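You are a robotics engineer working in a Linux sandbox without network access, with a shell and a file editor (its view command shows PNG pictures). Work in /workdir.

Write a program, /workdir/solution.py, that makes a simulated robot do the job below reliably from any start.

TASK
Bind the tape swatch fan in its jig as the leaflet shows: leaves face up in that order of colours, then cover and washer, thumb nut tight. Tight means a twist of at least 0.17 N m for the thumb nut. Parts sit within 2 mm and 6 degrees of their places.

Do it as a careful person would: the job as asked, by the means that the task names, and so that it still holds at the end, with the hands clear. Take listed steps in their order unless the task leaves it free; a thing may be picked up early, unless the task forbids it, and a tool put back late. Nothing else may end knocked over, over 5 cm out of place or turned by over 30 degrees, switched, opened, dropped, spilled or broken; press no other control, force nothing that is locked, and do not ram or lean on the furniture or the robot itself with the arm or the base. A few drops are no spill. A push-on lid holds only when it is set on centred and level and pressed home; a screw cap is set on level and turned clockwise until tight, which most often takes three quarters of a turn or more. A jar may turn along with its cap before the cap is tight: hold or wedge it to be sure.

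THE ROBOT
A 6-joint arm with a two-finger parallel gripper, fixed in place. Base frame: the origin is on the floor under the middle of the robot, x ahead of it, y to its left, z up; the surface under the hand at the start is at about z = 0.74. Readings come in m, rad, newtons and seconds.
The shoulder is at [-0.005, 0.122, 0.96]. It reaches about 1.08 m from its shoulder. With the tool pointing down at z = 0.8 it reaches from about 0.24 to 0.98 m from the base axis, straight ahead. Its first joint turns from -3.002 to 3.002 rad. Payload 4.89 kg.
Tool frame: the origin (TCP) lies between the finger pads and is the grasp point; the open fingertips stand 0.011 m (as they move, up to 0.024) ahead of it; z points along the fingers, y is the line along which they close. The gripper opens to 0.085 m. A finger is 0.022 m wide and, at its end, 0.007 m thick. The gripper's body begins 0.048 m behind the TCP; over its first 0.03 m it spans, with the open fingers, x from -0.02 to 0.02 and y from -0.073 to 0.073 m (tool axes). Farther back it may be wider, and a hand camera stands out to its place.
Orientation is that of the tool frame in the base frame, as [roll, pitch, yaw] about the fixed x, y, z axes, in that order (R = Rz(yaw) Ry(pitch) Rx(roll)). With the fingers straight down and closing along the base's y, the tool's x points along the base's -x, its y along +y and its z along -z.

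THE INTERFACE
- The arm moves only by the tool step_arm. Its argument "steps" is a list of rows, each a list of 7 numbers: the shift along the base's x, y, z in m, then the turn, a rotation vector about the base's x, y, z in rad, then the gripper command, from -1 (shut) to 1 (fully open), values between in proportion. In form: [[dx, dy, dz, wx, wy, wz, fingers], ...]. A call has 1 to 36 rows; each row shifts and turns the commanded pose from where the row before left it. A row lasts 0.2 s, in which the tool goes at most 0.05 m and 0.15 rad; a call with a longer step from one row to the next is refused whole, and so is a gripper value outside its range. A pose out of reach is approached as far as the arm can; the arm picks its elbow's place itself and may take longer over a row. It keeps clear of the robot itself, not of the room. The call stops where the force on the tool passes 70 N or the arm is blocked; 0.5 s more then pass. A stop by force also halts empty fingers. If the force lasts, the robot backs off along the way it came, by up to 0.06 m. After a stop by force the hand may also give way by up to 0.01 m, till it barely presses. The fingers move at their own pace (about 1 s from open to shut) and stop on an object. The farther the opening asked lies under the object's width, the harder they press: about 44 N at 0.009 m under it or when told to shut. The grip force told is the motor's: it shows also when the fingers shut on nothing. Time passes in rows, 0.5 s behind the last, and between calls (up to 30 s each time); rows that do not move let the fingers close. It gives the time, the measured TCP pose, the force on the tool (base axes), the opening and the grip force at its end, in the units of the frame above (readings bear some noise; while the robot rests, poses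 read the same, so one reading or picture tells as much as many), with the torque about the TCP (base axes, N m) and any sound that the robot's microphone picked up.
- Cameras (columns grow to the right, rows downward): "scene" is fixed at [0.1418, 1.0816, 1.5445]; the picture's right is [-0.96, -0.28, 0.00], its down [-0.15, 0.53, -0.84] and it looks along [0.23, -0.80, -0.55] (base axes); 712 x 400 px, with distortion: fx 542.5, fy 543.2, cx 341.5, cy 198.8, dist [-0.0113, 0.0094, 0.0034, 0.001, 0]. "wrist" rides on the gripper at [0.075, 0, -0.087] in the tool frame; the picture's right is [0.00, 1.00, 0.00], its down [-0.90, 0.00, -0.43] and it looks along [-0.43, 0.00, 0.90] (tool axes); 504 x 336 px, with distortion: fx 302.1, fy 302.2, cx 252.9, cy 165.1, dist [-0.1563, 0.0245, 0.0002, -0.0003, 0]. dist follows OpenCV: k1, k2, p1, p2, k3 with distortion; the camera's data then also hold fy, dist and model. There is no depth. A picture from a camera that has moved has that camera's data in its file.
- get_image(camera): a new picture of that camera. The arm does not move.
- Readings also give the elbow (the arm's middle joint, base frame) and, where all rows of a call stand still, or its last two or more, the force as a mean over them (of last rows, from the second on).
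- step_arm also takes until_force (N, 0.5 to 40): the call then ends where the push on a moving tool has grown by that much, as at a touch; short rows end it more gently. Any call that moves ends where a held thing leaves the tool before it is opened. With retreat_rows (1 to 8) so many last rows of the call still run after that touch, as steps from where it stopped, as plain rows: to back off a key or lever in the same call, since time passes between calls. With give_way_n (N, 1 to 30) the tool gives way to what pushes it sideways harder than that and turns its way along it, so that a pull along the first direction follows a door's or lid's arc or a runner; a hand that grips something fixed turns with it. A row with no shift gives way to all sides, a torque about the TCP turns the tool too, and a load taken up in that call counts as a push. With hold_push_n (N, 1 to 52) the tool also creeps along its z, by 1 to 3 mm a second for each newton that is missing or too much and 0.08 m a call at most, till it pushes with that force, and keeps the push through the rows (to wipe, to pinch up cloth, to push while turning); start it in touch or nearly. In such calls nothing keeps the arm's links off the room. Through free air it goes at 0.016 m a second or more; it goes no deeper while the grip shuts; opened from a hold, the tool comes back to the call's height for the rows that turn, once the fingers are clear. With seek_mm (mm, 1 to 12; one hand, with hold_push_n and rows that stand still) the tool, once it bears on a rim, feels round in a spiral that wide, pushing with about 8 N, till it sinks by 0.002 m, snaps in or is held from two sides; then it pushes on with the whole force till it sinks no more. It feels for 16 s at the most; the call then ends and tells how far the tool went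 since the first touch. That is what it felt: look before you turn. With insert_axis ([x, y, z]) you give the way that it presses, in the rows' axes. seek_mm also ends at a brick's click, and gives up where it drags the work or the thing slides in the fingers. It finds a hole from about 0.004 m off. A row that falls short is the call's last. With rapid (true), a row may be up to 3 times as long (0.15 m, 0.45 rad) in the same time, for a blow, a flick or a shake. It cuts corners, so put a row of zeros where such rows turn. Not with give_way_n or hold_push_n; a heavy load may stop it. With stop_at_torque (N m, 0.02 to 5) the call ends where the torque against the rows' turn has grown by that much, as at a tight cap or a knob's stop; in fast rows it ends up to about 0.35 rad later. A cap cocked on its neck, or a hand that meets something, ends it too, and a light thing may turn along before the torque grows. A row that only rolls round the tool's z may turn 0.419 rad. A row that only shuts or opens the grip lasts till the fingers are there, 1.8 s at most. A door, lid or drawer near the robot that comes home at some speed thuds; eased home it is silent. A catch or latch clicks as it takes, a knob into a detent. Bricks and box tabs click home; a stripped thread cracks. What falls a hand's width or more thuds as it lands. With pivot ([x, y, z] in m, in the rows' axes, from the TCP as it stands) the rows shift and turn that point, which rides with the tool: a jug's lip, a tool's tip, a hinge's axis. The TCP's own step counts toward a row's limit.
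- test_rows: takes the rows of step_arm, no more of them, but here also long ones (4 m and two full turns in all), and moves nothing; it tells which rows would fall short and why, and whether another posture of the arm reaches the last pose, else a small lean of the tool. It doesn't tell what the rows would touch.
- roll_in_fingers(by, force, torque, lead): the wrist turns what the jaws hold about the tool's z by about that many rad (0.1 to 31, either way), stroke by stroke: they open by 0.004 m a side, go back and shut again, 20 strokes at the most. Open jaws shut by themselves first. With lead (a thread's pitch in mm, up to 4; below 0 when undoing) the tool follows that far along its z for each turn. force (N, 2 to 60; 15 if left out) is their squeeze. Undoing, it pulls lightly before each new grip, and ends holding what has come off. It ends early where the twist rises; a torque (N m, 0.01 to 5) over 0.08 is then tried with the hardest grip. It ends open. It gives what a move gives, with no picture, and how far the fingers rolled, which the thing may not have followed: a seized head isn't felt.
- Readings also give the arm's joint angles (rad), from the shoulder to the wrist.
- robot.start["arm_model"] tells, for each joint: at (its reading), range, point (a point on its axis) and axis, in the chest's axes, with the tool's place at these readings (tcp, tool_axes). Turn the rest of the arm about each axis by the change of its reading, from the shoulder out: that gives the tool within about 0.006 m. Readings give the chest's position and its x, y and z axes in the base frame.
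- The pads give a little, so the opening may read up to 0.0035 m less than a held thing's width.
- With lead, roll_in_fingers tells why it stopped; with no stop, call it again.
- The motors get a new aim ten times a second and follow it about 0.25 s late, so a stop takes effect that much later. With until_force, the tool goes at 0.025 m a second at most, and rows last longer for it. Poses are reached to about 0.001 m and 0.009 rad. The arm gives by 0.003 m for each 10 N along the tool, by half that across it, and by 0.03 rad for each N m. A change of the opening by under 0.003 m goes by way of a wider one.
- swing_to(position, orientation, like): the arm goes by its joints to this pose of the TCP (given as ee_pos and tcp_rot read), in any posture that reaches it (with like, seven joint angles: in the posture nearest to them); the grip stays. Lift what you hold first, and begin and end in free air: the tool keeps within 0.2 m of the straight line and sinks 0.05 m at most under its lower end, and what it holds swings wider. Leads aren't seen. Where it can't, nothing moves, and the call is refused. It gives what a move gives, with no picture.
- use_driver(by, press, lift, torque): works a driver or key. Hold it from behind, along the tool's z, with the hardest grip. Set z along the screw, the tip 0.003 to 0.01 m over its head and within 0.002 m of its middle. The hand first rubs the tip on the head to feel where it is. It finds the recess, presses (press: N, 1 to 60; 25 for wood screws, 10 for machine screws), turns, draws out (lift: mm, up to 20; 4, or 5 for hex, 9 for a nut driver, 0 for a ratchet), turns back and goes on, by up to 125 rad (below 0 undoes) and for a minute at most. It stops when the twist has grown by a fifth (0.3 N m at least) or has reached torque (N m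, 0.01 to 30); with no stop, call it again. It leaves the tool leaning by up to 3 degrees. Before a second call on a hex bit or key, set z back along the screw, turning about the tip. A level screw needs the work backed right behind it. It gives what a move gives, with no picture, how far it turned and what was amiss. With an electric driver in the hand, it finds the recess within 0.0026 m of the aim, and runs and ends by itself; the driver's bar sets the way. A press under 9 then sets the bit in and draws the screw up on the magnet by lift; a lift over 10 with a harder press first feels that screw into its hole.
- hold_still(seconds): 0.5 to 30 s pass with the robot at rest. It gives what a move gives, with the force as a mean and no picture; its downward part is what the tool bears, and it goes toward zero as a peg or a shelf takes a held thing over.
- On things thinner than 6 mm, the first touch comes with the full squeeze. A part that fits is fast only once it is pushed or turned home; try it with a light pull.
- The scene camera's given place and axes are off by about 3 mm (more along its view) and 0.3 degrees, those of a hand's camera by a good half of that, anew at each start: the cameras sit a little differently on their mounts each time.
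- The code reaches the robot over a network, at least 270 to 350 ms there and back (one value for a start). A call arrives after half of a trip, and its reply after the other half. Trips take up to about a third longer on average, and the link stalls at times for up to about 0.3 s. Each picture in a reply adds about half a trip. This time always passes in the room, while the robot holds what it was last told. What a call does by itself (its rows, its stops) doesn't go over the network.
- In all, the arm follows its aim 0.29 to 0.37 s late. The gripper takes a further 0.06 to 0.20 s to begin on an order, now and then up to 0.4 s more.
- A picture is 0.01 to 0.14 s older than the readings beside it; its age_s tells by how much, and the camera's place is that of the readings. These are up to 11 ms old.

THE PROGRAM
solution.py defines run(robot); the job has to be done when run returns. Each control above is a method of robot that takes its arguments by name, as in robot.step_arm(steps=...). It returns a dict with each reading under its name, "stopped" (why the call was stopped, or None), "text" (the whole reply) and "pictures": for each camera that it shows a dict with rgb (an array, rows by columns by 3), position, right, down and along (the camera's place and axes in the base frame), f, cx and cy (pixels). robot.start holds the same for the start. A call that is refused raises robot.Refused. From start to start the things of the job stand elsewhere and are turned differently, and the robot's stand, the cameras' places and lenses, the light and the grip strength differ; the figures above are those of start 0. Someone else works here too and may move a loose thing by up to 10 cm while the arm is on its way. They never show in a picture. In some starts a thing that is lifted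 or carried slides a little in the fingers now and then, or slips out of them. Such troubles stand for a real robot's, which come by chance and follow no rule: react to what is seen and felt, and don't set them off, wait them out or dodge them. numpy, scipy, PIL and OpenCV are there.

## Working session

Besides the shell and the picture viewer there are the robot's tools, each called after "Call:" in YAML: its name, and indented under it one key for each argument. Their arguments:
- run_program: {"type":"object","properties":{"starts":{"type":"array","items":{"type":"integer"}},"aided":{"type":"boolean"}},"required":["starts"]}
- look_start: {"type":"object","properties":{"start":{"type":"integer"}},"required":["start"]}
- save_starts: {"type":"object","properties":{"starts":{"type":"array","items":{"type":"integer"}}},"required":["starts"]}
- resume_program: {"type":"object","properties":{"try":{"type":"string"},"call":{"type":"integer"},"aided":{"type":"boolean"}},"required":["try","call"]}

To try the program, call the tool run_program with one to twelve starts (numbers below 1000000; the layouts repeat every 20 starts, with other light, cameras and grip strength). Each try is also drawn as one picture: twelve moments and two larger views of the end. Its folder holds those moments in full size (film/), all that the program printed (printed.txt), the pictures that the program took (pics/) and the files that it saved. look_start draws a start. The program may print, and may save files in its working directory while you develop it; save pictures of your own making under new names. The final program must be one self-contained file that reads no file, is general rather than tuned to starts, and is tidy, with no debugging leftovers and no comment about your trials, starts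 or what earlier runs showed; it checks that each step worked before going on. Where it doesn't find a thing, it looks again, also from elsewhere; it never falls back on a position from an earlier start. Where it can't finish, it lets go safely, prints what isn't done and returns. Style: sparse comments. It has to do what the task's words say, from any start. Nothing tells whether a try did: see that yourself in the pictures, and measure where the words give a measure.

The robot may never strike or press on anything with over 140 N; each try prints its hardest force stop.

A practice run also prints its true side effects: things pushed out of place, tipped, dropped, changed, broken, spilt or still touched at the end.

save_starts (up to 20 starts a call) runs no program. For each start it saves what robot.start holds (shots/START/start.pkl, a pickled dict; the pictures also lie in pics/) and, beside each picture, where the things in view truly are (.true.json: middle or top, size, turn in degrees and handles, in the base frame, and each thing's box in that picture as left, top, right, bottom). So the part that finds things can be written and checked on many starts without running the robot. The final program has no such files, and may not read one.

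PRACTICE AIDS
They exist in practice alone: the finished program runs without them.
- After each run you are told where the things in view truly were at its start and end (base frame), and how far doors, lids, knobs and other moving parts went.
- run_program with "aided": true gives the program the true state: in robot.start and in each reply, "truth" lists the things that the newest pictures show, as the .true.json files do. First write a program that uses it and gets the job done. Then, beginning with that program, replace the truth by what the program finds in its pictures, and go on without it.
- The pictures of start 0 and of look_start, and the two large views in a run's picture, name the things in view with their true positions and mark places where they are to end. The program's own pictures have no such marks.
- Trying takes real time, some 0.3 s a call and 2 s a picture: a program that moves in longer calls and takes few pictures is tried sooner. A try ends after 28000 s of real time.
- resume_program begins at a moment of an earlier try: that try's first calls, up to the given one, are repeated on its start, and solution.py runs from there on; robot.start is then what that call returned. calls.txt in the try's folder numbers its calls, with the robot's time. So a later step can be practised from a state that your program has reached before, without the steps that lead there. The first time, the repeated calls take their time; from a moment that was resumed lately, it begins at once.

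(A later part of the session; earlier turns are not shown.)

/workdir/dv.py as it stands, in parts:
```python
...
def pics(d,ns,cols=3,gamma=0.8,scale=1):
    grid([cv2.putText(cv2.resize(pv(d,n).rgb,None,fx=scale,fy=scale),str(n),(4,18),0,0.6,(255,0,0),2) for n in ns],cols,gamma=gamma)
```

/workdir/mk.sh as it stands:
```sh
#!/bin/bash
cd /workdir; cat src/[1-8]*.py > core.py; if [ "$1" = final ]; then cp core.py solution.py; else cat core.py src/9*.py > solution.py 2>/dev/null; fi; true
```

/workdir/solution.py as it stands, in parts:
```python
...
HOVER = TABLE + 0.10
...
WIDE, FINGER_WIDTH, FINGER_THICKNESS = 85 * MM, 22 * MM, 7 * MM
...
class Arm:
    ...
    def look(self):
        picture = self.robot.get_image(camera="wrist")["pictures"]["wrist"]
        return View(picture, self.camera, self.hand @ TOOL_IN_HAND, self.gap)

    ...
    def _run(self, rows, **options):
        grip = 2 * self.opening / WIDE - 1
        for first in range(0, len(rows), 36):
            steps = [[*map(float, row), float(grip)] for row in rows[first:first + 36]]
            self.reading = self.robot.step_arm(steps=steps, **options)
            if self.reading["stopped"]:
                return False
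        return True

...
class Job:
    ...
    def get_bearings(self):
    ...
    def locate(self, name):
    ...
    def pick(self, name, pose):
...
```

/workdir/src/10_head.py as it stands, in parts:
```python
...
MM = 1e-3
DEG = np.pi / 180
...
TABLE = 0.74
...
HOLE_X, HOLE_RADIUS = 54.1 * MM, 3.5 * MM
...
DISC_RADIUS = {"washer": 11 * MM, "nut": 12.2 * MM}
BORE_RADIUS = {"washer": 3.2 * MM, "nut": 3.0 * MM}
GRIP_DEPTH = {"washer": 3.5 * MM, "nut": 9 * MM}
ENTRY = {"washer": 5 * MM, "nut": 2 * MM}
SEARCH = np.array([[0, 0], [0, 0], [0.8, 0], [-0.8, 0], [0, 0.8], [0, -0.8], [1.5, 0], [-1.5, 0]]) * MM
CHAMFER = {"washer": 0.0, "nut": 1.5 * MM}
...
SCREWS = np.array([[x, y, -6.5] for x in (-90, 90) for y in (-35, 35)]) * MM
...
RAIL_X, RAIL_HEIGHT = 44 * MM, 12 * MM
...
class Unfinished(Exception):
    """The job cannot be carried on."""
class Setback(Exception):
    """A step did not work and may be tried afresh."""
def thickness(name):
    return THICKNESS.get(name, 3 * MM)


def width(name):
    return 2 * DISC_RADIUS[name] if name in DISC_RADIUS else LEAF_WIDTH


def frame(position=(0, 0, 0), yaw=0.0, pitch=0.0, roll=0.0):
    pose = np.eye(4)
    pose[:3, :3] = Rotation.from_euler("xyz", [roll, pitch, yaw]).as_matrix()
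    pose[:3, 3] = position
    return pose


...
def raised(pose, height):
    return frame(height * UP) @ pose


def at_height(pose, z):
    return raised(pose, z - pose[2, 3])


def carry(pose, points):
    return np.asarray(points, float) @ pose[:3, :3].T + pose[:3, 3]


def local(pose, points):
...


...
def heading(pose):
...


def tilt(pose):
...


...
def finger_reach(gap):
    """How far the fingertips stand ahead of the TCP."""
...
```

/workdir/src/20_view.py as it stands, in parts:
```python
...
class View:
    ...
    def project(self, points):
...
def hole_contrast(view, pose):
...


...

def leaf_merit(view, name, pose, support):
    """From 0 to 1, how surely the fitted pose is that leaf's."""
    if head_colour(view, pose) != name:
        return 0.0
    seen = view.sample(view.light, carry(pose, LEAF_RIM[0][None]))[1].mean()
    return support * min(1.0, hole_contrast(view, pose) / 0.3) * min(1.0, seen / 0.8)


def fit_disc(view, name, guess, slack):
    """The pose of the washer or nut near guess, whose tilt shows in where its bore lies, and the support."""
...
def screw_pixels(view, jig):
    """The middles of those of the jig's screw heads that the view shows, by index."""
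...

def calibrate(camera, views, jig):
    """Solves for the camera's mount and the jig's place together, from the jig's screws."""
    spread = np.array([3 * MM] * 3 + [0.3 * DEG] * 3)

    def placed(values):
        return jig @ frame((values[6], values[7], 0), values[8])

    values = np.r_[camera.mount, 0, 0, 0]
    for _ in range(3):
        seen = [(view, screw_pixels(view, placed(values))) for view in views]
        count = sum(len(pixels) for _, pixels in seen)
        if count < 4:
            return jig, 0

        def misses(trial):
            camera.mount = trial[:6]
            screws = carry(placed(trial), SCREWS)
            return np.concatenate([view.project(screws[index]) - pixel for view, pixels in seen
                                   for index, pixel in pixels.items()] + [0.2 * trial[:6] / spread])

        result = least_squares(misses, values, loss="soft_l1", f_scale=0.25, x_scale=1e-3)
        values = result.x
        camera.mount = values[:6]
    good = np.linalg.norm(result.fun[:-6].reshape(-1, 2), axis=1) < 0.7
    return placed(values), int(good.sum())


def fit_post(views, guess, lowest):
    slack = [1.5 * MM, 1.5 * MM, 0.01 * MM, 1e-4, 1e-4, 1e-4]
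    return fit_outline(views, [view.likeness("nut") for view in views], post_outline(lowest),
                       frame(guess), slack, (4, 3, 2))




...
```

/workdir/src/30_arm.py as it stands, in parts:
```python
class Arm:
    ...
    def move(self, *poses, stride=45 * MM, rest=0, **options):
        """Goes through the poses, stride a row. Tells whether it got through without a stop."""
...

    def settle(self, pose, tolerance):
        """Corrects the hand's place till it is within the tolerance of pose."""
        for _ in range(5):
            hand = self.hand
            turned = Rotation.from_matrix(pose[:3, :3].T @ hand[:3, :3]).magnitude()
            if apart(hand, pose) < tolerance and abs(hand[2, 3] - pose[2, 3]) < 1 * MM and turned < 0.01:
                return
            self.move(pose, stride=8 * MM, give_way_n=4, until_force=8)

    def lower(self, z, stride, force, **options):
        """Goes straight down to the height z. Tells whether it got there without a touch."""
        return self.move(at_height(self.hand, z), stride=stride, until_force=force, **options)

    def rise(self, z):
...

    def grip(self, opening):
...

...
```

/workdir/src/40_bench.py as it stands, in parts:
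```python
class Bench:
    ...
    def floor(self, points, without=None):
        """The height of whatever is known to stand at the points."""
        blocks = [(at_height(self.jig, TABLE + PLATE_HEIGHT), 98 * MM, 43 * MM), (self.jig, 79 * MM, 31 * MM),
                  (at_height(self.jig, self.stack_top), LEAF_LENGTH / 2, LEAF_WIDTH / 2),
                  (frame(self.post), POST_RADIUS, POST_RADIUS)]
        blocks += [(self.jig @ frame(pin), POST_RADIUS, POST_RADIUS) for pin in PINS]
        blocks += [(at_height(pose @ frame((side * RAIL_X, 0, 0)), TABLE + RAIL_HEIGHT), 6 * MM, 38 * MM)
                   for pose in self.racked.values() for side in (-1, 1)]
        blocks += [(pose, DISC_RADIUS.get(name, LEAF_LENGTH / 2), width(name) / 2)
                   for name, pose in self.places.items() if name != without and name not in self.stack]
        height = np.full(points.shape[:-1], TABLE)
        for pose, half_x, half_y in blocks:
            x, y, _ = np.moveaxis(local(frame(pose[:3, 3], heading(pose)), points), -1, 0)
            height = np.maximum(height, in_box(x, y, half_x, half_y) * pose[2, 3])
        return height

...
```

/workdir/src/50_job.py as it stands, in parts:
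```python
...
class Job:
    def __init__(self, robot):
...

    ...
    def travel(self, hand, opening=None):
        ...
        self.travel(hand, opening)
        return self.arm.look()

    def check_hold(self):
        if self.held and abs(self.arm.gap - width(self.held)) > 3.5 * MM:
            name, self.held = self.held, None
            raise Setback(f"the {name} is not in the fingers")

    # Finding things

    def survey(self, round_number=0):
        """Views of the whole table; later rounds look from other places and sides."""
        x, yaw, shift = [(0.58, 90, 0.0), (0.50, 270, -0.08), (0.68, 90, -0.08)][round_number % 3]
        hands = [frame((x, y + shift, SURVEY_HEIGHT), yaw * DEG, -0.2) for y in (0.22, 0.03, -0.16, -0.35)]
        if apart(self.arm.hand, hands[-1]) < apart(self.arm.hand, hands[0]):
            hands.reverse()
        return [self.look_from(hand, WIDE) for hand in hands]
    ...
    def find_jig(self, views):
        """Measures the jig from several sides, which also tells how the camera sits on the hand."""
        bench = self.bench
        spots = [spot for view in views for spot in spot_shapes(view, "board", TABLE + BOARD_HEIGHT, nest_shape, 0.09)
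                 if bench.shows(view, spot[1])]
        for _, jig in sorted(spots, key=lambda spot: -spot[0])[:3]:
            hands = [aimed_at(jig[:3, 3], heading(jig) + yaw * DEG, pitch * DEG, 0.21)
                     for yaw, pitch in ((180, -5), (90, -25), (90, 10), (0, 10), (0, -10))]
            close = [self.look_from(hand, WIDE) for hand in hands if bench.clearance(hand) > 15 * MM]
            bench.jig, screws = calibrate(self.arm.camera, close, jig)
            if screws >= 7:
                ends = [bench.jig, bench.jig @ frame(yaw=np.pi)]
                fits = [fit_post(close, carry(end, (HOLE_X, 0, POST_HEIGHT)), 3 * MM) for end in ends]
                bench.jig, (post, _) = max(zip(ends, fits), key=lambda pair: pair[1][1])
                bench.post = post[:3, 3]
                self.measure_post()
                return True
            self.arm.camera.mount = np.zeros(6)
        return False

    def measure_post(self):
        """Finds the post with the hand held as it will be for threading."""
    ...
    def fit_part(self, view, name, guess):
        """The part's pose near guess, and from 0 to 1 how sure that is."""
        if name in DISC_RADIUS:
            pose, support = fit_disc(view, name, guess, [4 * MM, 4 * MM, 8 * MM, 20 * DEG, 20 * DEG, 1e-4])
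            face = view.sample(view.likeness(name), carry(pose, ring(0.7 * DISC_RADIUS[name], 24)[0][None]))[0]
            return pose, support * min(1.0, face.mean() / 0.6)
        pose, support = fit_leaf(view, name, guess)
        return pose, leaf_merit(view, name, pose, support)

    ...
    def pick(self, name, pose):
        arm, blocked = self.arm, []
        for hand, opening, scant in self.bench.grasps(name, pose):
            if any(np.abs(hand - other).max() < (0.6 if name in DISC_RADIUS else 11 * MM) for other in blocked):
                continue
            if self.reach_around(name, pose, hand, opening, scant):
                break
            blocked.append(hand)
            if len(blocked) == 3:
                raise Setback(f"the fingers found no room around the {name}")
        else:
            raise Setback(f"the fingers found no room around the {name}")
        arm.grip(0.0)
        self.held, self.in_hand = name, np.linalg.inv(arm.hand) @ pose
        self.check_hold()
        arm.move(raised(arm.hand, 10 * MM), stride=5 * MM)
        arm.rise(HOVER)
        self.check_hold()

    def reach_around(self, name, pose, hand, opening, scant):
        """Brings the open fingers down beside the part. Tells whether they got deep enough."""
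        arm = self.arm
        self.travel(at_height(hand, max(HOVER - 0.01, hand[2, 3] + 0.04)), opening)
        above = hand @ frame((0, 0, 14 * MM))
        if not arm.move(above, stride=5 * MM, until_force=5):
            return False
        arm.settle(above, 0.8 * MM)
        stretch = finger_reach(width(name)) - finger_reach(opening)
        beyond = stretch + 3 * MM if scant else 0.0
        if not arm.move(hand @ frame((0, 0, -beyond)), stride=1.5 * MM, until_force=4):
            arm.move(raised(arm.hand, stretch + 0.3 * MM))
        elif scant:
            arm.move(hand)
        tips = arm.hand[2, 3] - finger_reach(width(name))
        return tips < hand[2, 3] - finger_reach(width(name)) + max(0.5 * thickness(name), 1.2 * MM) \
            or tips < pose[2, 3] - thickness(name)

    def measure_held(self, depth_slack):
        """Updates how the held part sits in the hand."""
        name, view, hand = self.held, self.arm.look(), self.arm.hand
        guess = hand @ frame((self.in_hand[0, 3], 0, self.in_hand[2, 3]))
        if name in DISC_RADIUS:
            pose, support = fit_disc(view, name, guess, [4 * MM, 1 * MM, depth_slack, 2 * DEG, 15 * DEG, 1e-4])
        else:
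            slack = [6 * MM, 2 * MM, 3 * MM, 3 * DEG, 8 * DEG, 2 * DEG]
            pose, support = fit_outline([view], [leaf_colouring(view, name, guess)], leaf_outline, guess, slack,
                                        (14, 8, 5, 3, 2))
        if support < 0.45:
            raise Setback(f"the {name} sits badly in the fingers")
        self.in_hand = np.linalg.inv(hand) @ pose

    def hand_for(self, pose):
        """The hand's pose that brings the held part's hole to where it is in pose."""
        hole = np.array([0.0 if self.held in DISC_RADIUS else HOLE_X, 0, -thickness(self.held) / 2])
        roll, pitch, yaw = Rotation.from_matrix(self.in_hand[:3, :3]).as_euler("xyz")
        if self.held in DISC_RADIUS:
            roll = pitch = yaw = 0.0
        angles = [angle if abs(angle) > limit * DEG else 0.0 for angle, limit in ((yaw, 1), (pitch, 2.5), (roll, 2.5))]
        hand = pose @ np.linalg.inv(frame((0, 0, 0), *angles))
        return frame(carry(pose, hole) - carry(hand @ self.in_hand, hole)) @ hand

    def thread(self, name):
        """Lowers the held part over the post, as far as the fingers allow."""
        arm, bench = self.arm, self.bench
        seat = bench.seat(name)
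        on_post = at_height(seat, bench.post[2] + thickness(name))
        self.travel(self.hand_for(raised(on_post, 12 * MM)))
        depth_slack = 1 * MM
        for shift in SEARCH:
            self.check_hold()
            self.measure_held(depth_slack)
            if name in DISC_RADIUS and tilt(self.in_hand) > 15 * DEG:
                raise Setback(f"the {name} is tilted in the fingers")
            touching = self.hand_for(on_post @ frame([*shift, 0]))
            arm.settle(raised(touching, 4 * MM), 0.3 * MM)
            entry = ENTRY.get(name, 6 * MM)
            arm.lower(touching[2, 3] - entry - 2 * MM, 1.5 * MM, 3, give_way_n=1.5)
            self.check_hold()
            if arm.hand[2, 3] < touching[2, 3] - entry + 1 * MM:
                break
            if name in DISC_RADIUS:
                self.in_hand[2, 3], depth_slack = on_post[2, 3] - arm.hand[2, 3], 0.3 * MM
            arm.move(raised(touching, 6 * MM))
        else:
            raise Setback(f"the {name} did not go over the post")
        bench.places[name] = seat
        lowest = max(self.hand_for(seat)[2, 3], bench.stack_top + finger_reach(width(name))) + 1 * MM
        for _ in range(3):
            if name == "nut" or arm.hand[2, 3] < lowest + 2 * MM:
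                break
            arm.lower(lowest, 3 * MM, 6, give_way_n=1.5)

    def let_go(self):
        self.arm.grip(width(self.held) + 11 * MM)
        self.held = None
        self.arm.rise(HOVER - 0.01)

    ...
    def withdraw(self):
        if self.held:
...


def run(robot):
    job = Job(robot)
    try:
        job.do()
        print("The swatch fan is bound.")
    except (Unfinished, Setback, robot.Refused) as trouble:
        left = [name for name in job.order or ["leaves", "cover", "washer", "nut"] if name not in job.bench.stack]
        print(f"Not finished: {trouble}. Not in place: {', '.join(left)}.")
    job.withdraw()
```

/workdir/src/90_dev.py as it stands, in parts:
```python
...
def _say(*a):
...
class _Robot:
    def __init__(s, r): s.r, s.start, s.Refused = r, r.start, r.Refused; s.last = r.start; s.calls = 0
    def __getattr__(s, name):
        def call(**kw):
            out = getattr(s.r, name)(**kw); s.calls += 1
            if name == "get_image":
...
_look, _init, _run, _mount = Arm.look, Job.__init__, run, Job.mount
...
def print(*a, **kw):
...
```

```bash
cd /workdir; L=runs/012_start20/log.txt; sh() { sed "s/'until_force'/uf/; s/'give_way_n'/gw/; s/: the force on the tool changed.*//; s/^ *//" | cut -c1-170; }; awk '/> thread red/,/> let_go/' $L | sh | grep -v "gw: 4" | grep -v "^> meas\|picture"; awk '/> thread brown/,/> let_go/' $L | sh | grep -v "gw: 4"| grep -v "^> meas\|picture"; grep -B1 "'until_force': 3" $L | sh | grep -A1 "gw: 4\|measure" | grep "uf: 3" | grep -v STOP; grep "measure_post =" $L;  grep "'until_force': 6" $L | sh | grep STOP
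```

```text
> thread red
#35 t91.4 step n10  (508.5,4.2,826.0 y90.1 p-0.1 r0.2) F[0.0, -0.1, -0.4] T[0.03, 0.01, 0.0] gap44.9  
< measure_held = None (-0.1,1.2,-13.6 y-0.0 p0.7 r-1.0)
#42 t99.8 step n9 {uf: 3, gw: 1.5} (508.6,6.3,813.3 y90.0 p-0.3 r-0.2) F[0.0, -0.2, 0.1] T[0.01, 0.02, 0.0] gap44.9 STOP stopped in row 6
#43 t101.0 step n1  (508.2,4.9,820.3 y90.0 p0.0 r0.2) F[0.8, -1.3, 0.4] T[-0.02, 0.03, -0.03] gap44.9  
< measure_held = None (0.0,1.3,-13.7 y0.0 p0.5 r-0.2)
#49 t108.1 step n8 {uf: 3, gw: 1.5} (509.0,5.5,812.7 y90.5 p-0.2 r-0.3) F[-0.4, 0.2, -0.3] T[-0.02, 0.0, -0.01] gap44.9 STOP stopped in row 6
#50 t109.3 step n1  (507.9,4.8,820.4 y90.0 p0.0 r0.1) F[-0.3, 0.1, -0.7] T[-0.03, -0.02, 0.02] gap44.9  
< measure_held = None (0.2,0.9,-13.7 y0.2 p0.5 r-0.1)
#57 t117.5 step n8 {uf: 3, gw: 1.5} (508.2,6.5,813.7 y90.0 p0.0 r0.1) F[-0.9, 0.0, 0.0] T[0.02, -0.03, 0.01] gap44.9 STOP stopped in row 5
#58 t118.6 step n1  (508.7,5.4,819.8 y90.0 p0.0 r0.1) F[-0.5, 1.5, 0.1] T[0.0, 0.0, 0.01] gap44.9  
< measure_held = None (0.2,1.1,-13.9 y0.1 p0.5 r-0.2)
#61 t123.1 step n9 {uf: 3, gw: 1.5} (508.1,4.3,805.8 y90.5 p0.0 r0.1) F[-0.1, 0.2, 0.4] T[-0.01, -0.01, 0.02] gap44.9  
#62 t124.5 step n10 {uf: 6, gw: 1.5} (508.3,4.3,802.2 y90.5 p0.0 r0.1) F[-0.5, 0.1, 0.9] T[0.04, 0.04, 0.0] gap44.9 STOP stopped in row 4
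#63 t127.2 step n9 {uf: 6, gw: 1.5} (508.4,4.1,778.4 y90.5 p0.0 r0.1) F[0.2, 0.7, -0.1] T[-0.01, -0.02, 0.02] gap44.9  
> let_go
> thread brown
#250 t458.7 step n10  (505.8,5.2,827.3 y90.4 p0.0 r-0.1) F[-0.1, -0.2, -0.8] T[-0.02, 0.02, -0.02] gap45.0  
< measure_held = None (-0.3,1.2,-14.9 y-0.0 p0.1 r-0.6)
#257 t467.2 step n8 {uf: 3, gw: 1.5} (508.7,6.1,814.0 y89.9 p0.2 r0.3) F[-0.2, -1.0, 1.1] T[0.04, 0.04, 0.03] gap45.0 STOP stopped in row 6
#258 t468.3 step n1  (507.3,5.7,821.3 y90.4 p-0.1 r-0.1) F[0.6, -0.4, -0.2] T[0.02, 0.01, 0.01] gap45.0  
< measure_held = None (-0.7,0.9,-14.8 y0.1 p0.3 r-1.0)
#265 t476.5 step n8 {uf: 3, gw: 1.5} (508.4,6.2,813.8 y90.4 p0.0 r-0.1) F[0.8, -1.0, -0.1] T[-0.01, 0.05, -0.02] gap45.0 STOP stopped in row 6
#266 t477.6 step n1  (508.4,6.2,821.2 y90.4 p0.0 r-0.1) F[0.2, 0.0, -0.4] T[-0.01, 0.01, 0.0] gap45.0  
< measure_held = None (-0.6,1.1,-14.8 y-0.0 p0.1 r-0.9)
#269 t481.4 step n8 {uf: 3, gw: 1.5} (508.3,6.1,813.6 y89.9 p0.0 r-0.1) F[-0.1, 0.1, -0.8] T[0.03, 0.03, -0.03] gap45.0 STOP stopped in row 6
#270 t482.5 step n1  (508.4,6.0,820.8 y90.4 p-0.1 r-0.1) F[-0.7, 0.3, -0.1] T[0.02, 0.02, -0.01] gap45.0  
< measure_held = None (-0.4,1.1,-14.8 y0.0 p0.3 r-0.7)
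#277 t490.8 step n9 {uf: 3, gw: 1.5} (508.2,4.7,813.5 y90.0 p0.1 r0.2) F[-1.0, 0.1, 0.4] T[0.03, 0.0, 0.05] gap45.0 STOP stopped in row 7
#278 t492.0 step n1  (508.4,4.2,821.0 y90.0 p0.1 r0.1) F[-0.1, 0.3, 0.4] T[0.01, -0.01, 0.0] gap45.0  
< measure_held = None (0.1,1.3,-14.7 y-0.0 p0.2 r-0.8)
#285 t500.1 step n8 {uf: 3, gw: 1.5} (506.7,4.8,813.8 y90.0 p-0.5 r-0.1) F[-0.1, 0.6, 0.5] T[0.08, 0.0, -0.03] gap45.0 STOP stopped in row 6
#286 t501.3 step n1  (507.5,5.5,821.0 y90.0 p0.2 r0.2) F[0.3, 0.0, 0.1] T[0.01, 0.0, 0.0] gap45.0  
< measure_held = None (-0.4,0.7,-14.8 y0.1 p0.3 r-1.1)
#290 t506.7 step n8 {uf: 3, gw: 1.5} (508.8,5.7,807.0 y90.0 p0.1 r0.2) F[0.4, 0.0, -0.2] T[0.01, -0.01, 0.01] gap45.0  
#291 t508.1 step n2 {uf: 6, gw: 1.5} (508.7,5.9,802.9 y90.0 p0.1 r0.2) F[0.2, 0.9, 1.1] T[0.02, 0.0, 0.0] gap45.0  
> let_go
#61 t123.1 step n9 {uf: 3, gw: 1.5} (508.1,4.3,805.8 y90.5 p0.0 r0.1) F[-0.1, 0.2, 0.4] T[-0.01, -0.01, 0.02] gap44.9  
#83 t160.8 step n8 {uf: 3, gw: 1.5} (508.6,5.3,806.8 y90.3 p0.0 r0.0) F[0.0, 0.3, 0.2] T[0.0, -0.01, 0.02] gap44.7  
#132 t254.4 step n9 {uf: 3, gw: 1.5} (509.0,22.9,806.9 y90.4 p0.0 r0.1) F[-0.4, 0.1, 1.1] T[-0.08, -0.01, -0.01] gap44.6  
#155 t292.5 step n9 {uf: 3, gw: 1.5} (508.9,5.3,805.2 y90.3 p0.2 r-0.2) F[0.0, 0.7, 0.7] T[0.01, 0.0, 0.04] gap44.9  
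#175 t327.6 step n8 {uf: 3, gw: 1.5} (508.6,4.5,806.9 y90.3 p-0.3 r0.3) F[0.4, 0.6, -0.3] T[0.02, 0.0, 0.04] gap44.9  
#196 t363.3 step n9 {uf: 3, gw: 1.5} (508.0,5.2,806.2 y90.3 p0.3 r-0.3) F[-1.0, -0.3, 0.4] T[0.03, 0.0, -0.04] gap44.9  
#213 t394.6 step n9 {uf: 3, gw: 1.5} (508.6,5.0,807.4 y90.2 p0.0 r0.2) F[0.5, -0.1, -1.2] T[0.01, 0.0, 0.0] gap44.5  
#235 t431.0 step n9 {uf: 3, gw: 1.5} (508.3,4.3,807.7 y89.9 p0.1 r0.1) F[-0.8, -0.8, -0.6] T[0.0, 0.01, -0.02] gap44.6  
#290 t506.7 step n8 {uf: 3, gw: 1.5} (508.8,5.7,807.0 y90.0 p0.1 r0.2) F[0.4, 0.0, -0.2] T[0.01, -0.01, 0.01] gap45.0  
#308 t539.6 step n8 {uf: 3, gw: 1.5} (508.5,4.9,806.5 y90.0 p0.0 r-0.1) F[-0.2, 0.1, 0.0] T[0.0, -0.02, -0.01] gap45.0  
  < measure_post = None post [507.05  59.29 797.  ] in jig [54.12  0.19 42.  ]
  < measure_post = None post [507.28  58.57 797.  ] in jig [53.41 -0.03 42.  ]
#62 t124.5 step n10 {uf: 6, gw: 1.5} (508.3,4.3,802.2 y90.5 p0.0 r0.1) F[-0.5, 0.1, 0.9] T[0.04, 0.04, 0.0] gap44.9 STOP stopped in row 4
#84 t162.0 step n9 {uf: 6, gw: 1.5} (508.5,5.2,806.3 y90.2 p0.1 r0.0) F[-1.7, -0.1, 0.6] T[-0.09, 0.02, -0.06] gap44.7 STOP stopped in row 3
#133 t255.8 step n8 {uf: 6, gw: 1.5} (508.8,22.9,804.5 y90.2 p0.5 r-0.2) F[0.1, 0.6, 0.1] T[0.03, -0.01, -0.02] gap44.6 STOP stopped in row 4
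#134 t257.1 step n7 {uf: 6, gw: 1.5} (508.9,23.0,804.5 y90.2 p0.5 r-0.2) F[-0.2, 0.9, 0.8] T[0.02, 0.03, 0.0] gap44.6 STOP stopped in row 3
#135 t258.4 step n7 {uf: 6, gw: 1.5} (508.9,23.0,804.5 y90.2 p0.5 r-0.2) F[-0.3, 0.0, 0.8] T[0.04, 0.03, 0.0] gap44.6 STOP stopped in row 2
#156 t293.9 step n7 {uf: 6, gw: 1.5} (509.1,4.9,804.2 y90.2 p0.6 r-0.4) F[-0.4, -0.8, -0.4] T[0.02, 0.04, 0.0] gap44.9 STOP stopped in row 3
#157 t295.1 step n6 {uf: 6, gw: 1.5} (508.7,5.3,803.3 y90.2 p0.7 r-0.4) F[-0.8, 0.2, 0.0] T[-0.01, -0.02, -0.04] gap44.9 STOP stopped in row 3
#236 t432.4 step n3 {uf: 6, gw: 1.5} (508.7,4.5,803.7 y90.0 p0.2 r0.0) F[0.3, 0.5, 0.5] T[0.05, 0.01, 0.01] gap44.6 STOP stopped in row 3
```

```bash
cd /workdir; L=runs/012_start20/log.txt; cat > sh.sh <<'EOF'
#!/bin/bash
sed "s/'until_force'/uf/; s/'give_way_n'/gw/; s/: the force on the tool changed.*//; s/^ *//; s/stopped in //; s/ step / /" | cut -c1-${1:-170}
EOF
chmod +x sh.sh; awk '/> mount yellow/,/> thread yellow/' $L | ./sh.sh;  awk '/> mount red/,/> thread red/' $L | ./sh.sh | tail -12; grep "sightings \(teal\|purple\|brown\)" $L | head -3; python3 -c "
from dv import *
pics('runs/012_start20',[14,36,39,42,68,69,70,71,73],3)"
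```

```text
> mount yellow
> locate yellow
> inspect yellow (619.8,-192.1,757.1 y93.7 p-1.4 r-2.3)
#116 t226.3 n9  (619.1,-192.7,840.8 y93.7 p-0.3 r0.2) F[0.2, -0.4, 0.1] T[-0.04, 0.02, 0.02] gap85.2  
#117 picture 36
< fit_part view36 yellow = [(618.9,-192.8,754.7 y93.8 p0.1 r0.0), 0.9553] 
< inspect = (618.9,-192.8,754.7 y93.8 p0.1 r0.0) 
< locate = (618.9,-192.8,754.7 y93.8 p0.1 r0.0) 
< is_seated yellow (618.9,-192.8,754.7 y93.8 p0.1 r0.0) = False 
> pick yellow (618.9,-192.8,754.7 y93.8 p0.1 r0.0)
> reach_around yellow (618.9,-192.8,754.7 y93.8 p0.1 r0.0) (617.7,-174.9,768.7 y93.8 p0.0 r0.0) 0.0590 False
#118 t229.3 n6  (618.0,-175.5,829.1 y94.2 p0.2 r-0.3) F[-0.5, -0.2, -0.2] T[-0.01, -0.01, 0.01] gap59.1  
#119 t232.2 n10 {uf: 5} (618.8,-173.5,783.2 y93.7 p-0.1 r0.4) F[0.0, 0.6, -0.2] T[0.01, 0.04, -0.01] gap59.1  
#120 t233.3 n1 {gw: 4, uf: 8} (616.9,-174.8,782.1 y93.7 p0.2 r-0.2) F[0.2, 0.0, 0.1] T[0.01, -0.01, 0.01] gap59.1  
#121 t236.1 n9 {uf: 4} (619.0,-175.0,768.5 y93.7 p-0.2 r-0.1) F[-0.1, 0.5, 0.2] T[0.02, 0.01, -0.02] gap59.1  
< reach_around = True 
#122 t238.2 n1  (618.9,-174.9,769.4 y93.7 p-0.3 r-0.1) F[-0.1, 0.7, -0.8] T[0.04, 0.01, -0.04] gap44.6  
#123 t239.8 n3  (618.7,-174.5,778.8 y93.7 p-0.3 r-0.1) F[0.5, -0.7, 0.1] T[0.0, 0.0, 0.03] gap44.6  
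#124 t241.5 n4  (619.1,-175.4,839.6 y93.7 p-0.3 r-0.1) F[-0.9, 0.1, 0.4] T[0.02, -0.04, -0.02] gap44.6  
> thread yellow
< locate = (546.2,-198.2,754.1 y89.8 p-0.0 r-0.1) 
< is_seated red (546.2,-198.2,754.1 y89.8 p-0.0 r-0.1) = False 
> pick red (546.2,-198.2,754.1 y89.8 p-0.0 r-0.1)
> reach_around red (546.2,-198.2,754.1 y89.8 p-0.0 r-0.1) (546.2,-198.2,768.1 y89.8 p0.0 r0.0) 0.0590 False
#29 t77.2 n2  (546.2,-197.7,830.1 y89.6 p0.1 r-0.0) F[-0.3, 0.0, 0.8] T[0.0, -0.01, -0.05] gap59.2  
#30 t80.1 n10 {uf: 5} (546.6,-198.0,781.8 y90.1 p0.1 r0.1) F[0.0, -0.1, 1.1] T[-0.01, -0.01, 0.01] gap59.2  
#31 t83.1 n10 {uf: 4} (546.5,-198.1,768.3 y89.7 p-0.2 r-0.4) F[0.8, -0.2, -0.6] T[0.01, -0.01, 0.0] gap59.2  
< reach_around = True 
#32 t85.2 n1  (546.6,-198.1,768.5 y89.7 p-0.2 r-0.4) F[-0.1, 0.6, 0.5] T[-0.02, 0.02, -0.02] gap44.9  
#33 t86.7 n3  (546.8,-198.4,778.2 y89.7 p-0.2 r-0.4) F[0.1, 0.8, -0.5] T[-0.02, 0.01, -0.01] gap44.9  
#34 t88.4 n4  (546.7,-198.4,839.6 y89.7 p-0.2 r-0.4) F[-0.5, 0.1, -0.8] T[-0.02, 0.03, 0.01] gap44.9  
> thread red
  < sightings teal [view1, view2, view3, view4] = [[0.8526, (327.9,-204.5,751.9 y91.0 p-1.0 r-0.9)]] 
  < sightings purple [view1, view2, view3, view4] = [[0.8707, (401.0,-199.0,753.5 y89.5 p-0.5 r-1.7)]] 
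  < sightings brown [view1, view2, view3, view4] = [[0.6396, (475.2,-201.7,755.8 y93.2 p-0.7 r-3.1)]] 
```

View /workdir/v/a.png

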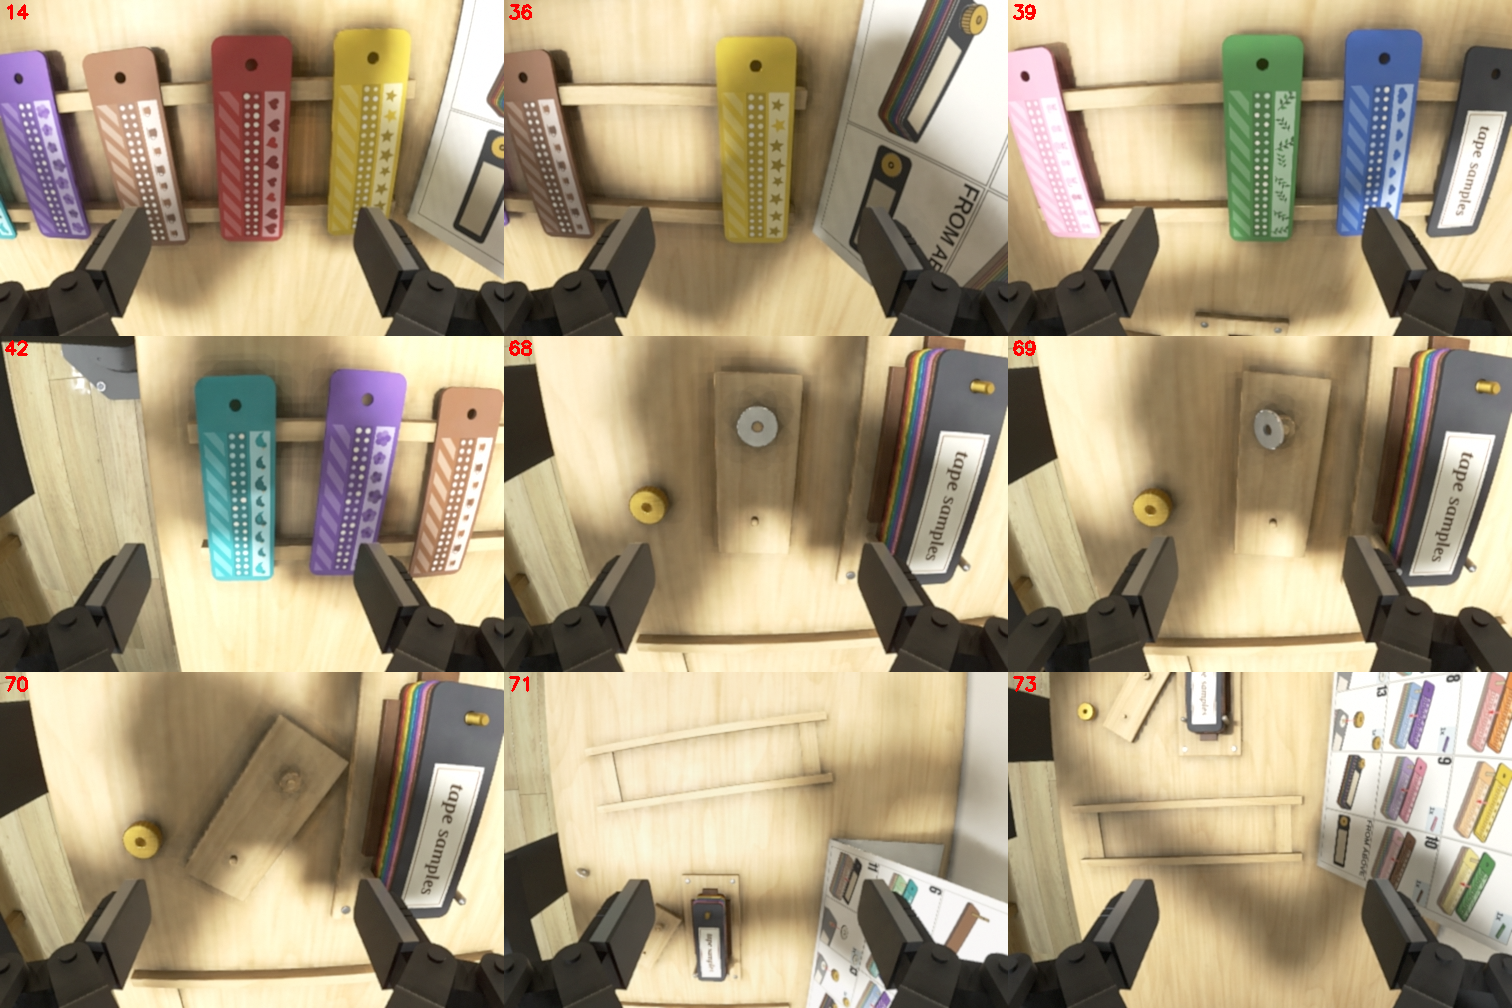

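```bash
cd /workdir; python3 - <<'EOF'
def sub(f,a,b,n=1):
    s=open(f).read(); assert a in s,(f,a); open(f,'w').write(s.replace(a,b))
def between(f,a,b,new):
    s=open(f).read(); i=s.index(a); j=s.index(b,i); open(f,'w').write(s[:i]+new+s[j:])
open('ed.py','w').write('''def sub(f,a,b):
    f='/workdir/src/'+f; s=open(f).read(); assert a in s,(f,a); open(f,'w').write(s.replace(a,b))
def between(f,a,b,new):
    f='/workdir/src/'+f; s=open(f).read(); i=s.index(a); j=s.index(b,i) if b else len(s); open(f,'w').write(s[:i]+new+s[j:])
H,V,A,B,J,D='10_head.py 20_view.py 30_arm.py 40_bench.py 50_job.py 90_dev.py'.split()
''')
EOF
python3 - <<'EOF'
from ed import *
sub(H,'GRIP_DEPTH = {"washer": 3.5 * MM','GRIP_DEPTH = {"washer": 6 * MM')
sub(H,'ENTRY = {"washer": 5 * MM, "nut": 2 * MM}\n','')
sub(B,"TABLE + RAIL_HEIGHT), 6 * MM, 38 * MM)","TABLE + RAIL_HEIGHT), 14 * MM, 38 * MM)")
between(A,"    def settle(","    def lower(",'''    def centre(self, point, target, tolerance):
        """Shifts the hand level till its point is over the target. Short steps allow for the joints' play."""
        for _ in range(6):
            miss = (target - carry(self.hand, point)) * [1, 1, 0]
            if np.linalg.norm(miss) < tolerance:
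                return
            self._run([np.r_[miss - 0.4 * np.clip(miss, -1 * MM, 1 * MM), 0, 0, 0]])

''')
sub(J,"        arm.settle(above, 0.8 * MM)\n","        arm.centre((0, 0, 0), above[:3, 3], 0.8 * MM)\n")
sub(J,'''        if not arm.move(hand @ frame((0, 0, -beyond)), stride=1.5 * MM, until_force=4):
            arm.move(raised(arm.hand, stretch + 0.3 * MM))
        elif scant:
            arm.move(hand)
''','''        depth = local(hand, arm.hand[:3, 3])[2]
        if not arm.move(arm.hand @ frame((0, 0, -depth - beyond)), stride=1.5 * MM, until_force=4):
            arm.move(raised(arm.hand, stretch + 0.3 * MM))
        elif scant:
            arm.move(raised(arm.hand, beyond))
''')
sub(J,'''        arm.grip(0.0)
        self.held, self.in_hand = name, np.linalg.inv(arm.hand) @ pose
        self.check_hold()
''','''        arm.grip(0.0)
        if abs(arm.gap - width(name)) > 3.5 * MM:
            arm.grip(opening)
            raise Setback(f"the fingers missed the {name}")
        self.held, self.in_hand = name, np.linalg.inv(arm.hand) @ pose
''')
between(J,"    def check_hold(","    # Finding things",'''    def check_hold(self):
        name = self.held
        if name and self.arm.gap < 1 * MM:
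            x, y, _ = carry(self.arm.hand, self.in_hand[:3, 3])
            self.bench.places[name], self.held = frame((x, y, TABLE + 10 * MM), heading(self.arm.hand)), None
            raise Setback(f"the {name} slipped out of the fingers")

''')
sub(V,'''def leaf_merit(view, name, pose, support):
    """From 0 to 1, how surely the fitted pose is that leaf's."""''','''def leaf_merit(view, name, pose, support, post):
    """From 0 to 1, how surely the fitted pose is that leaf's. Its hole must show, unless the post fills it."""''')
sub(V,'''    return support * min(1.0, hole_contrast(view, pose) / 0.3) * min(1.0, seen / 0.8)''','''    threaded = np.linalg.norm((carry(pose, (HOLE_X, 0, 0)) - post)[:2]) < 3 * MM
    return support * min(1.0, threaded + hole_contrast(view, pose) / 0.3) * min(1.0, seen / 0.8)''')
sub(J,"leaf_merit(view, name, pose, support)","leaf_merit(view, name, pose, support, self.bench.post)")
between(V,"def calibrate(","def fit_post",'''def calibrate(camera, views, jig, spread):
    """Solves for the jig's place and the camera's mount, which may change by about spread, from the jig's screws.

    Gives the jig's pose and how many sightings of screws agree with it.
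    """
    mount, scales = camera.mount, np.repeat(spread, 3)

    def placed(values):
        camera.mount = mount + values[:6]
        return jig @ frame((values[6], values[7], 0), values[8])

    values = np.zeros(9)
    for _ in range(3):
        seen = [(view, screw_pixels(view, placed(values))) for view in views]
        if sum(len(pixels) for _, pixels in seen) < 4:
            return placed(np.zeros(9)), 0

        def misses(trial):
            screws = carry(placed(trial), SCREWS)
            return np.concatenate([view.project(screws[index]) - pixel for view, pixels in seen
                                   for index, pixel in pixels.items()] + [0.2 * trial[:6] / scales])

        result = least_squares(misses, values, loss="soft_l1", f_scale=0.25, x_scale=1e-3)
        values = result.x
    good = np.linalg.norm(result.fun[:-6].reshape(-1, 2), axis=1) < 0.7
    return placed(values), int(good.sum())


''')
sub(J,"calibrate(self.arm.camera, close, jig)","calibrate(self.arm.camera, close, jig, (3 * MM, 0.3 * DEG))")
sub(J,'''                bench.post = post[:3, 3]
                self.measure_post()
''','''                bench.post = post[:3, 3]
                jig, screws = calibrate(self.arm.camera, close[-2:] + self.measure_post(), bench.jig, (1e-6, 1e-6))
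                bench.jig = jig if screws >= 4 else bench.jig
''')
sub(J,'''            bench.post = post[:3, 3]

    def fit_part''','''            bench.post = post[:3, 3]
        return views

    def fit_part''')
between(J,"    def hand_for(","    def let_go(",'''    def hand_for(self, pose):
        """The hand's pose that brings the held part's hole to where it is in pose."""
        hole = hole_of(self.held)
        roll, pitch, yaw = Rotation.from_matrix(self.in_hand[:3, :3]).as_euler("xyz")
        skew = frame(yaw=yaw, pitch=pitch * (abs(pitch) > 2.5 * DEG), roll=roll * (abs(roll) > 2.5 * DEG))
        hand = pose if self.held in DISC_RADIUS else pose @ np.linalg.inv(skew)
        return frame(carry(pose, hole) - carry(hand @ self.in_hand, hole)) @ hand

    def line_up(self, shift, depth_slack):
        """Brings the held part's hole just over the post's top. Gives the hand's height at which they meet."""
        arm, name = self.arm, self.held
        self.check_hold()
        self.measure_held(depth_slack)
        on_post = at_height(self.bench.seat(name), self.bench.post[2] + thickness(name)) @ frame([*shift, 0])
        meeting = self.hand_for(on_post)
        arm.move(raised(meeting, 4 * MM), stride=5 * MM)
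        arm.centre(carry(self.in_hand, hole_of(name)), carry(on_post, hole_of(name)), 0.35 * MM)
        return meeting[2, 3]

    def thread(self, name):
        """Lowers the held part over the post, as far as the fingers allow."""
        arm, bench = self.arm, self.bench
        seat = bench.seat(name)
        self.travel(self.hand_for(at_height(seat, bench.post[2] + thickness(name) + 12 * MM)))
        tips_down = bench.stack_top + finger_reach(width(name)) + 1 * MM
        depth_slack = 1.5 * MM
        for shift in SEARCH:
            meeting = self.line_up(shift, depth_slack)
            if name == "nut":
                raise Unfinished("test")
            arm.lower(max(meeting - 8 * MM, tips_down), 1.5 * MM, 5, give_way_n=1.5)
            self.check_hold()
            if arm.hand[2, 3] < max(meeting - 5 * MM, tips_down + 1.5 * MM):
                break
            if name in DISC_RADIUS:
                self.in_hand[2, 3], depth_slack = bench.post[2] + thickness(name) - arm.hand[2, 3] - 0.5 * MM, 0.4 * MM
            arm.rise(meeting + 7 * MM)
        else:
            raise Setback(f"the {name} did not go over the post")
        bench.places[name] = seat
        lowest = max(self.hand_for(raised(seat, 1 * MM))[2, 3], tips_down)
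        for _ in range(3):
            if arm.hand[2, 3] > lowest + 2 * MM:
                arm.lower(lowest, 3 * MM, 6, give_way_n=1.5)

''')
sub(J,'''            if name in DISC_RADIUS:
            pose, support = fit_disc(view, name, guess, [4''','''XX''') if 0 else None
sub(J,'''        if support < 0.45:
            raise Setback(f"the {name} sits badly in the fingers")
        self.in_hand = np.linalg.inv(hand) @ pose
''','''        if support < 0.45 or tilt(np.linalg.inv(hand) @ pose) > 15 * DEG or abs(self.arm.gap - width(name)) > 3.5 * MM:
            raise Setback(f"the {name} sits badly in the fingers")
        self.in_hand = np.linalg.inv(hand) @ pose
''')
sub(H,"def frame(","""def hole_of(name):
    return np.array([0.0 if name in DISC_RADIUS else HOLE_X, 0, -thickness(name) / 2])


def frame(""")
sub(J,'''    job.withdraw()
''','''    #job.withdraw()
''')
sub(D,'''def run(robot):
    t0''','''RESUME = None
#RESUME
if RESUME:
    import base64 as _b64
    _saved = _pickle.loads(_b64.b64decode(RESUME))
    def _do(s):
        s.bench.__dict__.update(_saved["bench"]); s.arm.camera.__dict__.update(_saved["camera"]); s.order = _saved["order"]
        s.arm.opening = s.arm.gap; s.arm.robot.calls = _saved["calls"]
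        for name in s.order[len(s.bench.stack):]:
            if name == "washer": s.measure_post()
            s.mount(name)
    Job.do = _do
#EXTRA


def run(robot):
    t0''')
sub(D,'''    def __init__(s, r): s.r, s.start, s.Refused = r, r.start, r.Refused; s.last = r.start; s.calls = 0''','''    def __init__(s, r):
        s.r, s.start, s.Refused = r, r.start, r.Refused; s.calls = 0
        if "ee_pos" not in s.start: s.start = r.hold_still(seconds=0.5)
        s.last = s.start''')
EOF
cat > res.py <<'EOF'
# usage: res.py rundir name [extra.py]
import sys,base64,pickle,os
os.system('/workdir/mk.sh')
b=open(f'{sys.argv[1]}/state_{sys.argv[2]}.pkl','rb').read()
s=open('solution.py').read().replace('#RESUME',f'RESUME = {base64.b64encode(b)!r}')
if len(sys.argv)>3: s=s.replace('#EXTRA',open(sys.argv[3]).read())
open('solution.py','w').write(s); print('call',pickle.loads(b)['calls'])
EOF
sed -i 's/jig,n=calibrate(cam,js,frame(\[\*t\[.centre.\]\[:2\],0.755\],np.pi\/2))/jig,n=calibrate(cam,js,frame([*t["centre"][:2],0.755],np.pi\/2),(3*MM,0.3*DEG))/' dv.py
python3 res.py runs/012_start20 washer; python3 -c "import core"; sed -n 316,320p runs/012_start20/calls.txt
```

```text
call 318
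316 548.2 s get_image
317 549.7 s step_arm
318 550.0 s get_image
319 552.4 s step_arm
320 552.7 s get_image
```

Call:
resume_program:
  try: "012_start20"
  call: 317

```text
start 20: the program ran to its end; ended at 546 s after 1 calls; force stops 0; side effects: none; picture: runs/015_start20/film.png
truly, at the start (base frame, m): swatch leaf middle [0.547, -0.198, 0.753], turned -90.0 degrees; swatch leaf middle [0.436, 0.266, 0.753], turned -82.0 degrees; swatch leaf middle [0.62, -0.193, 0.753], turned -86.0 degrees; swatch leaf middle [0.507, 0.278, 0.753], turned -84.0 degrees; swatch leaf middle [0.328, -0.204, 0.753], turned -88.0 degrees; swatch leaf middle [0.579, 0.291, 0.753], turned -80.0 degrees; swatch leaf middle [0.401, -0.199, 0.753], turned -90.0 degrees; swatch leaf middle [0.362, 0.262, 0.753], turned -82.0 degrees; swatch leaf middle [0.474, -0.203, 0.753], turned -86.0 degrees; front cover middle [0.653, 0.295, 0.754], turned -82.0 degrees; nylon washer middle [0.401, 0.031, 0.763], turned 88.0 degrees; thumb nut middle [0.327, -0.025, 0.746], turned 51.0 degrees; drying rest middle [0.474, -0.205, 0.746], turned -88.0 degrees; leaflet middle [0.774, -0.053, 0.873], turned -93.0 degrees; back board middle [0.508, 0.005, 0.772], turned -90.0 degrees; peg block middle [0.4, -0.001, 0.753], turned -92.0 degrees
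truly, at the end (base frame, m): swatch leaf middle [0.508, 0.005, 0.756], turned -91.0 degrees; swatch leaf middle [0.436, 0.266, 0.753], turned -82.0 degrees; swatch leaf middle [0.509, 0.005, 0.759], turned -90.0 degrees; swatch leaf middle [0.509, 0.005, 0.762], turned -90.0 degrees; swatch leaf middle [0.328, -0.204, 0.753], turned -88.0 degrees; swatch leaf middle [0.579, 0.291, 0.753], turned -80.0 degrees; swatch leaf middle [0.4, -0.199, 0.753], turned -90.0 degrees; swatch leaf middle [0.362, 0.262, 0.753], turned -82.0 degrees; swatch leaf middle [0.474, -0.203, 0.753], turned -86.0 degrees; front cover middle [0.508, 0.005, 0.766], turned -91.0 degrees; nylon washer middle [0.401, 0.031, 0.763], turned 88.0 degrees; thumb nut middle [0.327, -0.025, 0.746], turned 51.0 degrees; back board middle [0.508, 0.005, 0.772], turned -90.0 degrees; peg block middle [0.4, -0.001, 0.753], turned -92.0 degrees; drying rest middle [0.508, 0.274, 0.746], turned -82.0 degrees; drying rest middle [0.474, -0.205, 0.746], turned -88.0 degrees
Not finished: 1.0094117647058822 is not a number from -1 to 1. Not in place: washer, nut.
clock 545.1 real 0 calls 318 pictures 0
```

```bash
cd /workdir; d=$(ls -d runs/* | tail -1); echo $d; cat $d/log.txt | ./sh.sh
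```

```text
runs/015_start20
> measure_post
PRINT Not finished: 1.0094117647058822 is not a number from -1 to 1. Not in place: washer, nut.
PRINT clock 545.1 real 0 calls 318 pictures 0
```

```bash
cd /workdir; python3 - <<'EOF'
from ed import *
sub(A,"grip = 2 * self.opening / WIDE - 1","grip = min(1.0, 2 * self.opening / WIDE - 1)")
EOF
cat > x1.py <<'EOF'
def _do(s):
    arm, bench = s.arm, s.bench
    s.get_bearings(); name = "nut"
    s.pick(name, s.locate(name))
    def turn(a, n, **kw): arm._run([np.r_[0, 0, 0, 0, 0, a / n]] * n, **kw)
    def truth(): _say("TRUTH", [(t["centre"], t["yaw"], t["tilt"]) for t in arm.reading["truth"] if t["name"] == "thumb nut"])
    for off in (2.2, 1.5, 0.8, 0):
        _say("=== offset", off)
        s.travel(s.hand_for(at_height(bench.seat(name), bench.post[2] + 0.024)))
        meeting = s.line_up(np.array([0, off]) * MM, 1 * MM)
        arm.lower(meeting - 4 * MM, 1.0 * MM, 4); arm.look(); truth()
        turn(3.6, 12)
        for k in range(4):
            turn(-1.2, 6, hold_push_n=4); arm.look(); truth()
        ok = not arm.move(raised(arm.hand, 4 * MM), stride=1 * MM, until_force=5)
        _say("ENGAGED", ok)
        if ok and off:
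            arm._run([np.r_[0, 0, 0.0001, 0, 0, 0.2]] * 28)
            if not arm.move(raised(arm.hand, 4 * MM), stride=1 * MM, until_force=5): _say("STILL ON"); break
        if off: arm.rise(HOVER)
    for k in range(4):
        arm.roll(by=8, force=15, torque=0.25, lead=0.8); _say(arm.reading["text"][-300:]); arm.look(); truth()
Job.do = _do
EOF
cat > ex.py <<'EOF'
import sys,os
os.system('/workdir/mk.sh')
s=open('solution.py').read().replace('#EXTRA',open(sys.argv[1]).read()); open('solution.py','w').write(s)
EOF
python3 ex.py x1.py
```

```text
(no output)
```

Call:
run_program:
  starts: [22]
  aided: true

```text
start 22: the program ran to its end; ended at 364 s after 117 calls; force stops 0; side effects: none; picture: runs/016_start22/film.png
truly, at the start (base frame, m): swatch leaf middle [0.53, -0.44, 0.753], turned -114.0 degrees; swatch leaf middle [0.422, 0.109, 0.753], turned -71.0 degrees; swatch leaf middle [0.599, -0.464, 0.753], turned -110.0 degrees; swatch leaf middle [0.49, 0.135, 0.753], turned -73.0 degrees; swatch leaf middle [0.326, -0.359, 0.753], turned -112.0 degrees; swatch leaf middle [0.558, 0.162, 0.753], turned -69.0 degrees; swatch leaf middle [0.395, -0.383, 0.753], turned -114.0 degrees; swatch leaf middle [0.351, 0.091, 0.753], turned -71.0 degrees; swatch leaf middle [0.461, -0.416, 0.753], turned -110.0 degrees; front cover middle [0.629, 0.18, 0.754], turned -71.0 degrees; nylon washer middle [0.397, -0.087, 0.763], turned 96.0 degrees; thumb nut middle [0.334, -0.223, 0.746], turned 120.0 degrees; drying rest middle [0.46, -0.418, 0.746], turned -112.0 degrees
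truly, at the end (base frame, m): swatch leaf middle [0.53, -0.44, 0.753], turned -114.0 degrees; swatch leaf middle [0.422, 0.109, 0.753], turned -71.0 degrees; swatch leaf middle [0.599, -0.464, 0.753], turned -110.0 degrees; swatch leaf middle [0.49, 0.135, 0.753], turned -73.0 degrees; swatch leaf middle [0.326, -0.359, 0.753], turned -112.0 degrees; swatch leaf middle [0.558, 0.162, 0.753], turned -69.0 degrees; swatch leaf middle [0.395, -0.383, 0.753], turned -114.0 degrees; swatch leaf middle [0.351, 0.091, 0.753], turned -71.0 degrees; swatch leaf middle [0.461, -0.416, 0.753], turned -110.0 degrees; front cover middle [0.629, 0.18, 0.754], turned -71.0 degrees; nylon washer middle [0.397, -0.087, 0.763], turned 96.0 degrees; thumb nut middle [0.509, -0.091, 0.794], turned -177.0 degrees; back board middle [0.508, -0.145, 0.772], turned -91.0 degrees; peg block middle [0.4, -0.119, 0.753], turned -84.0 degrees; drying rest middle [0.491, 0.13, 0.746], turned -71.0 degrees; leaflet middle [0.773, -0.238, 0.873], turned -91.0 degrees
The swatch fan is bound.
clock 363.3 real 432 calls 117 pictures 42
```

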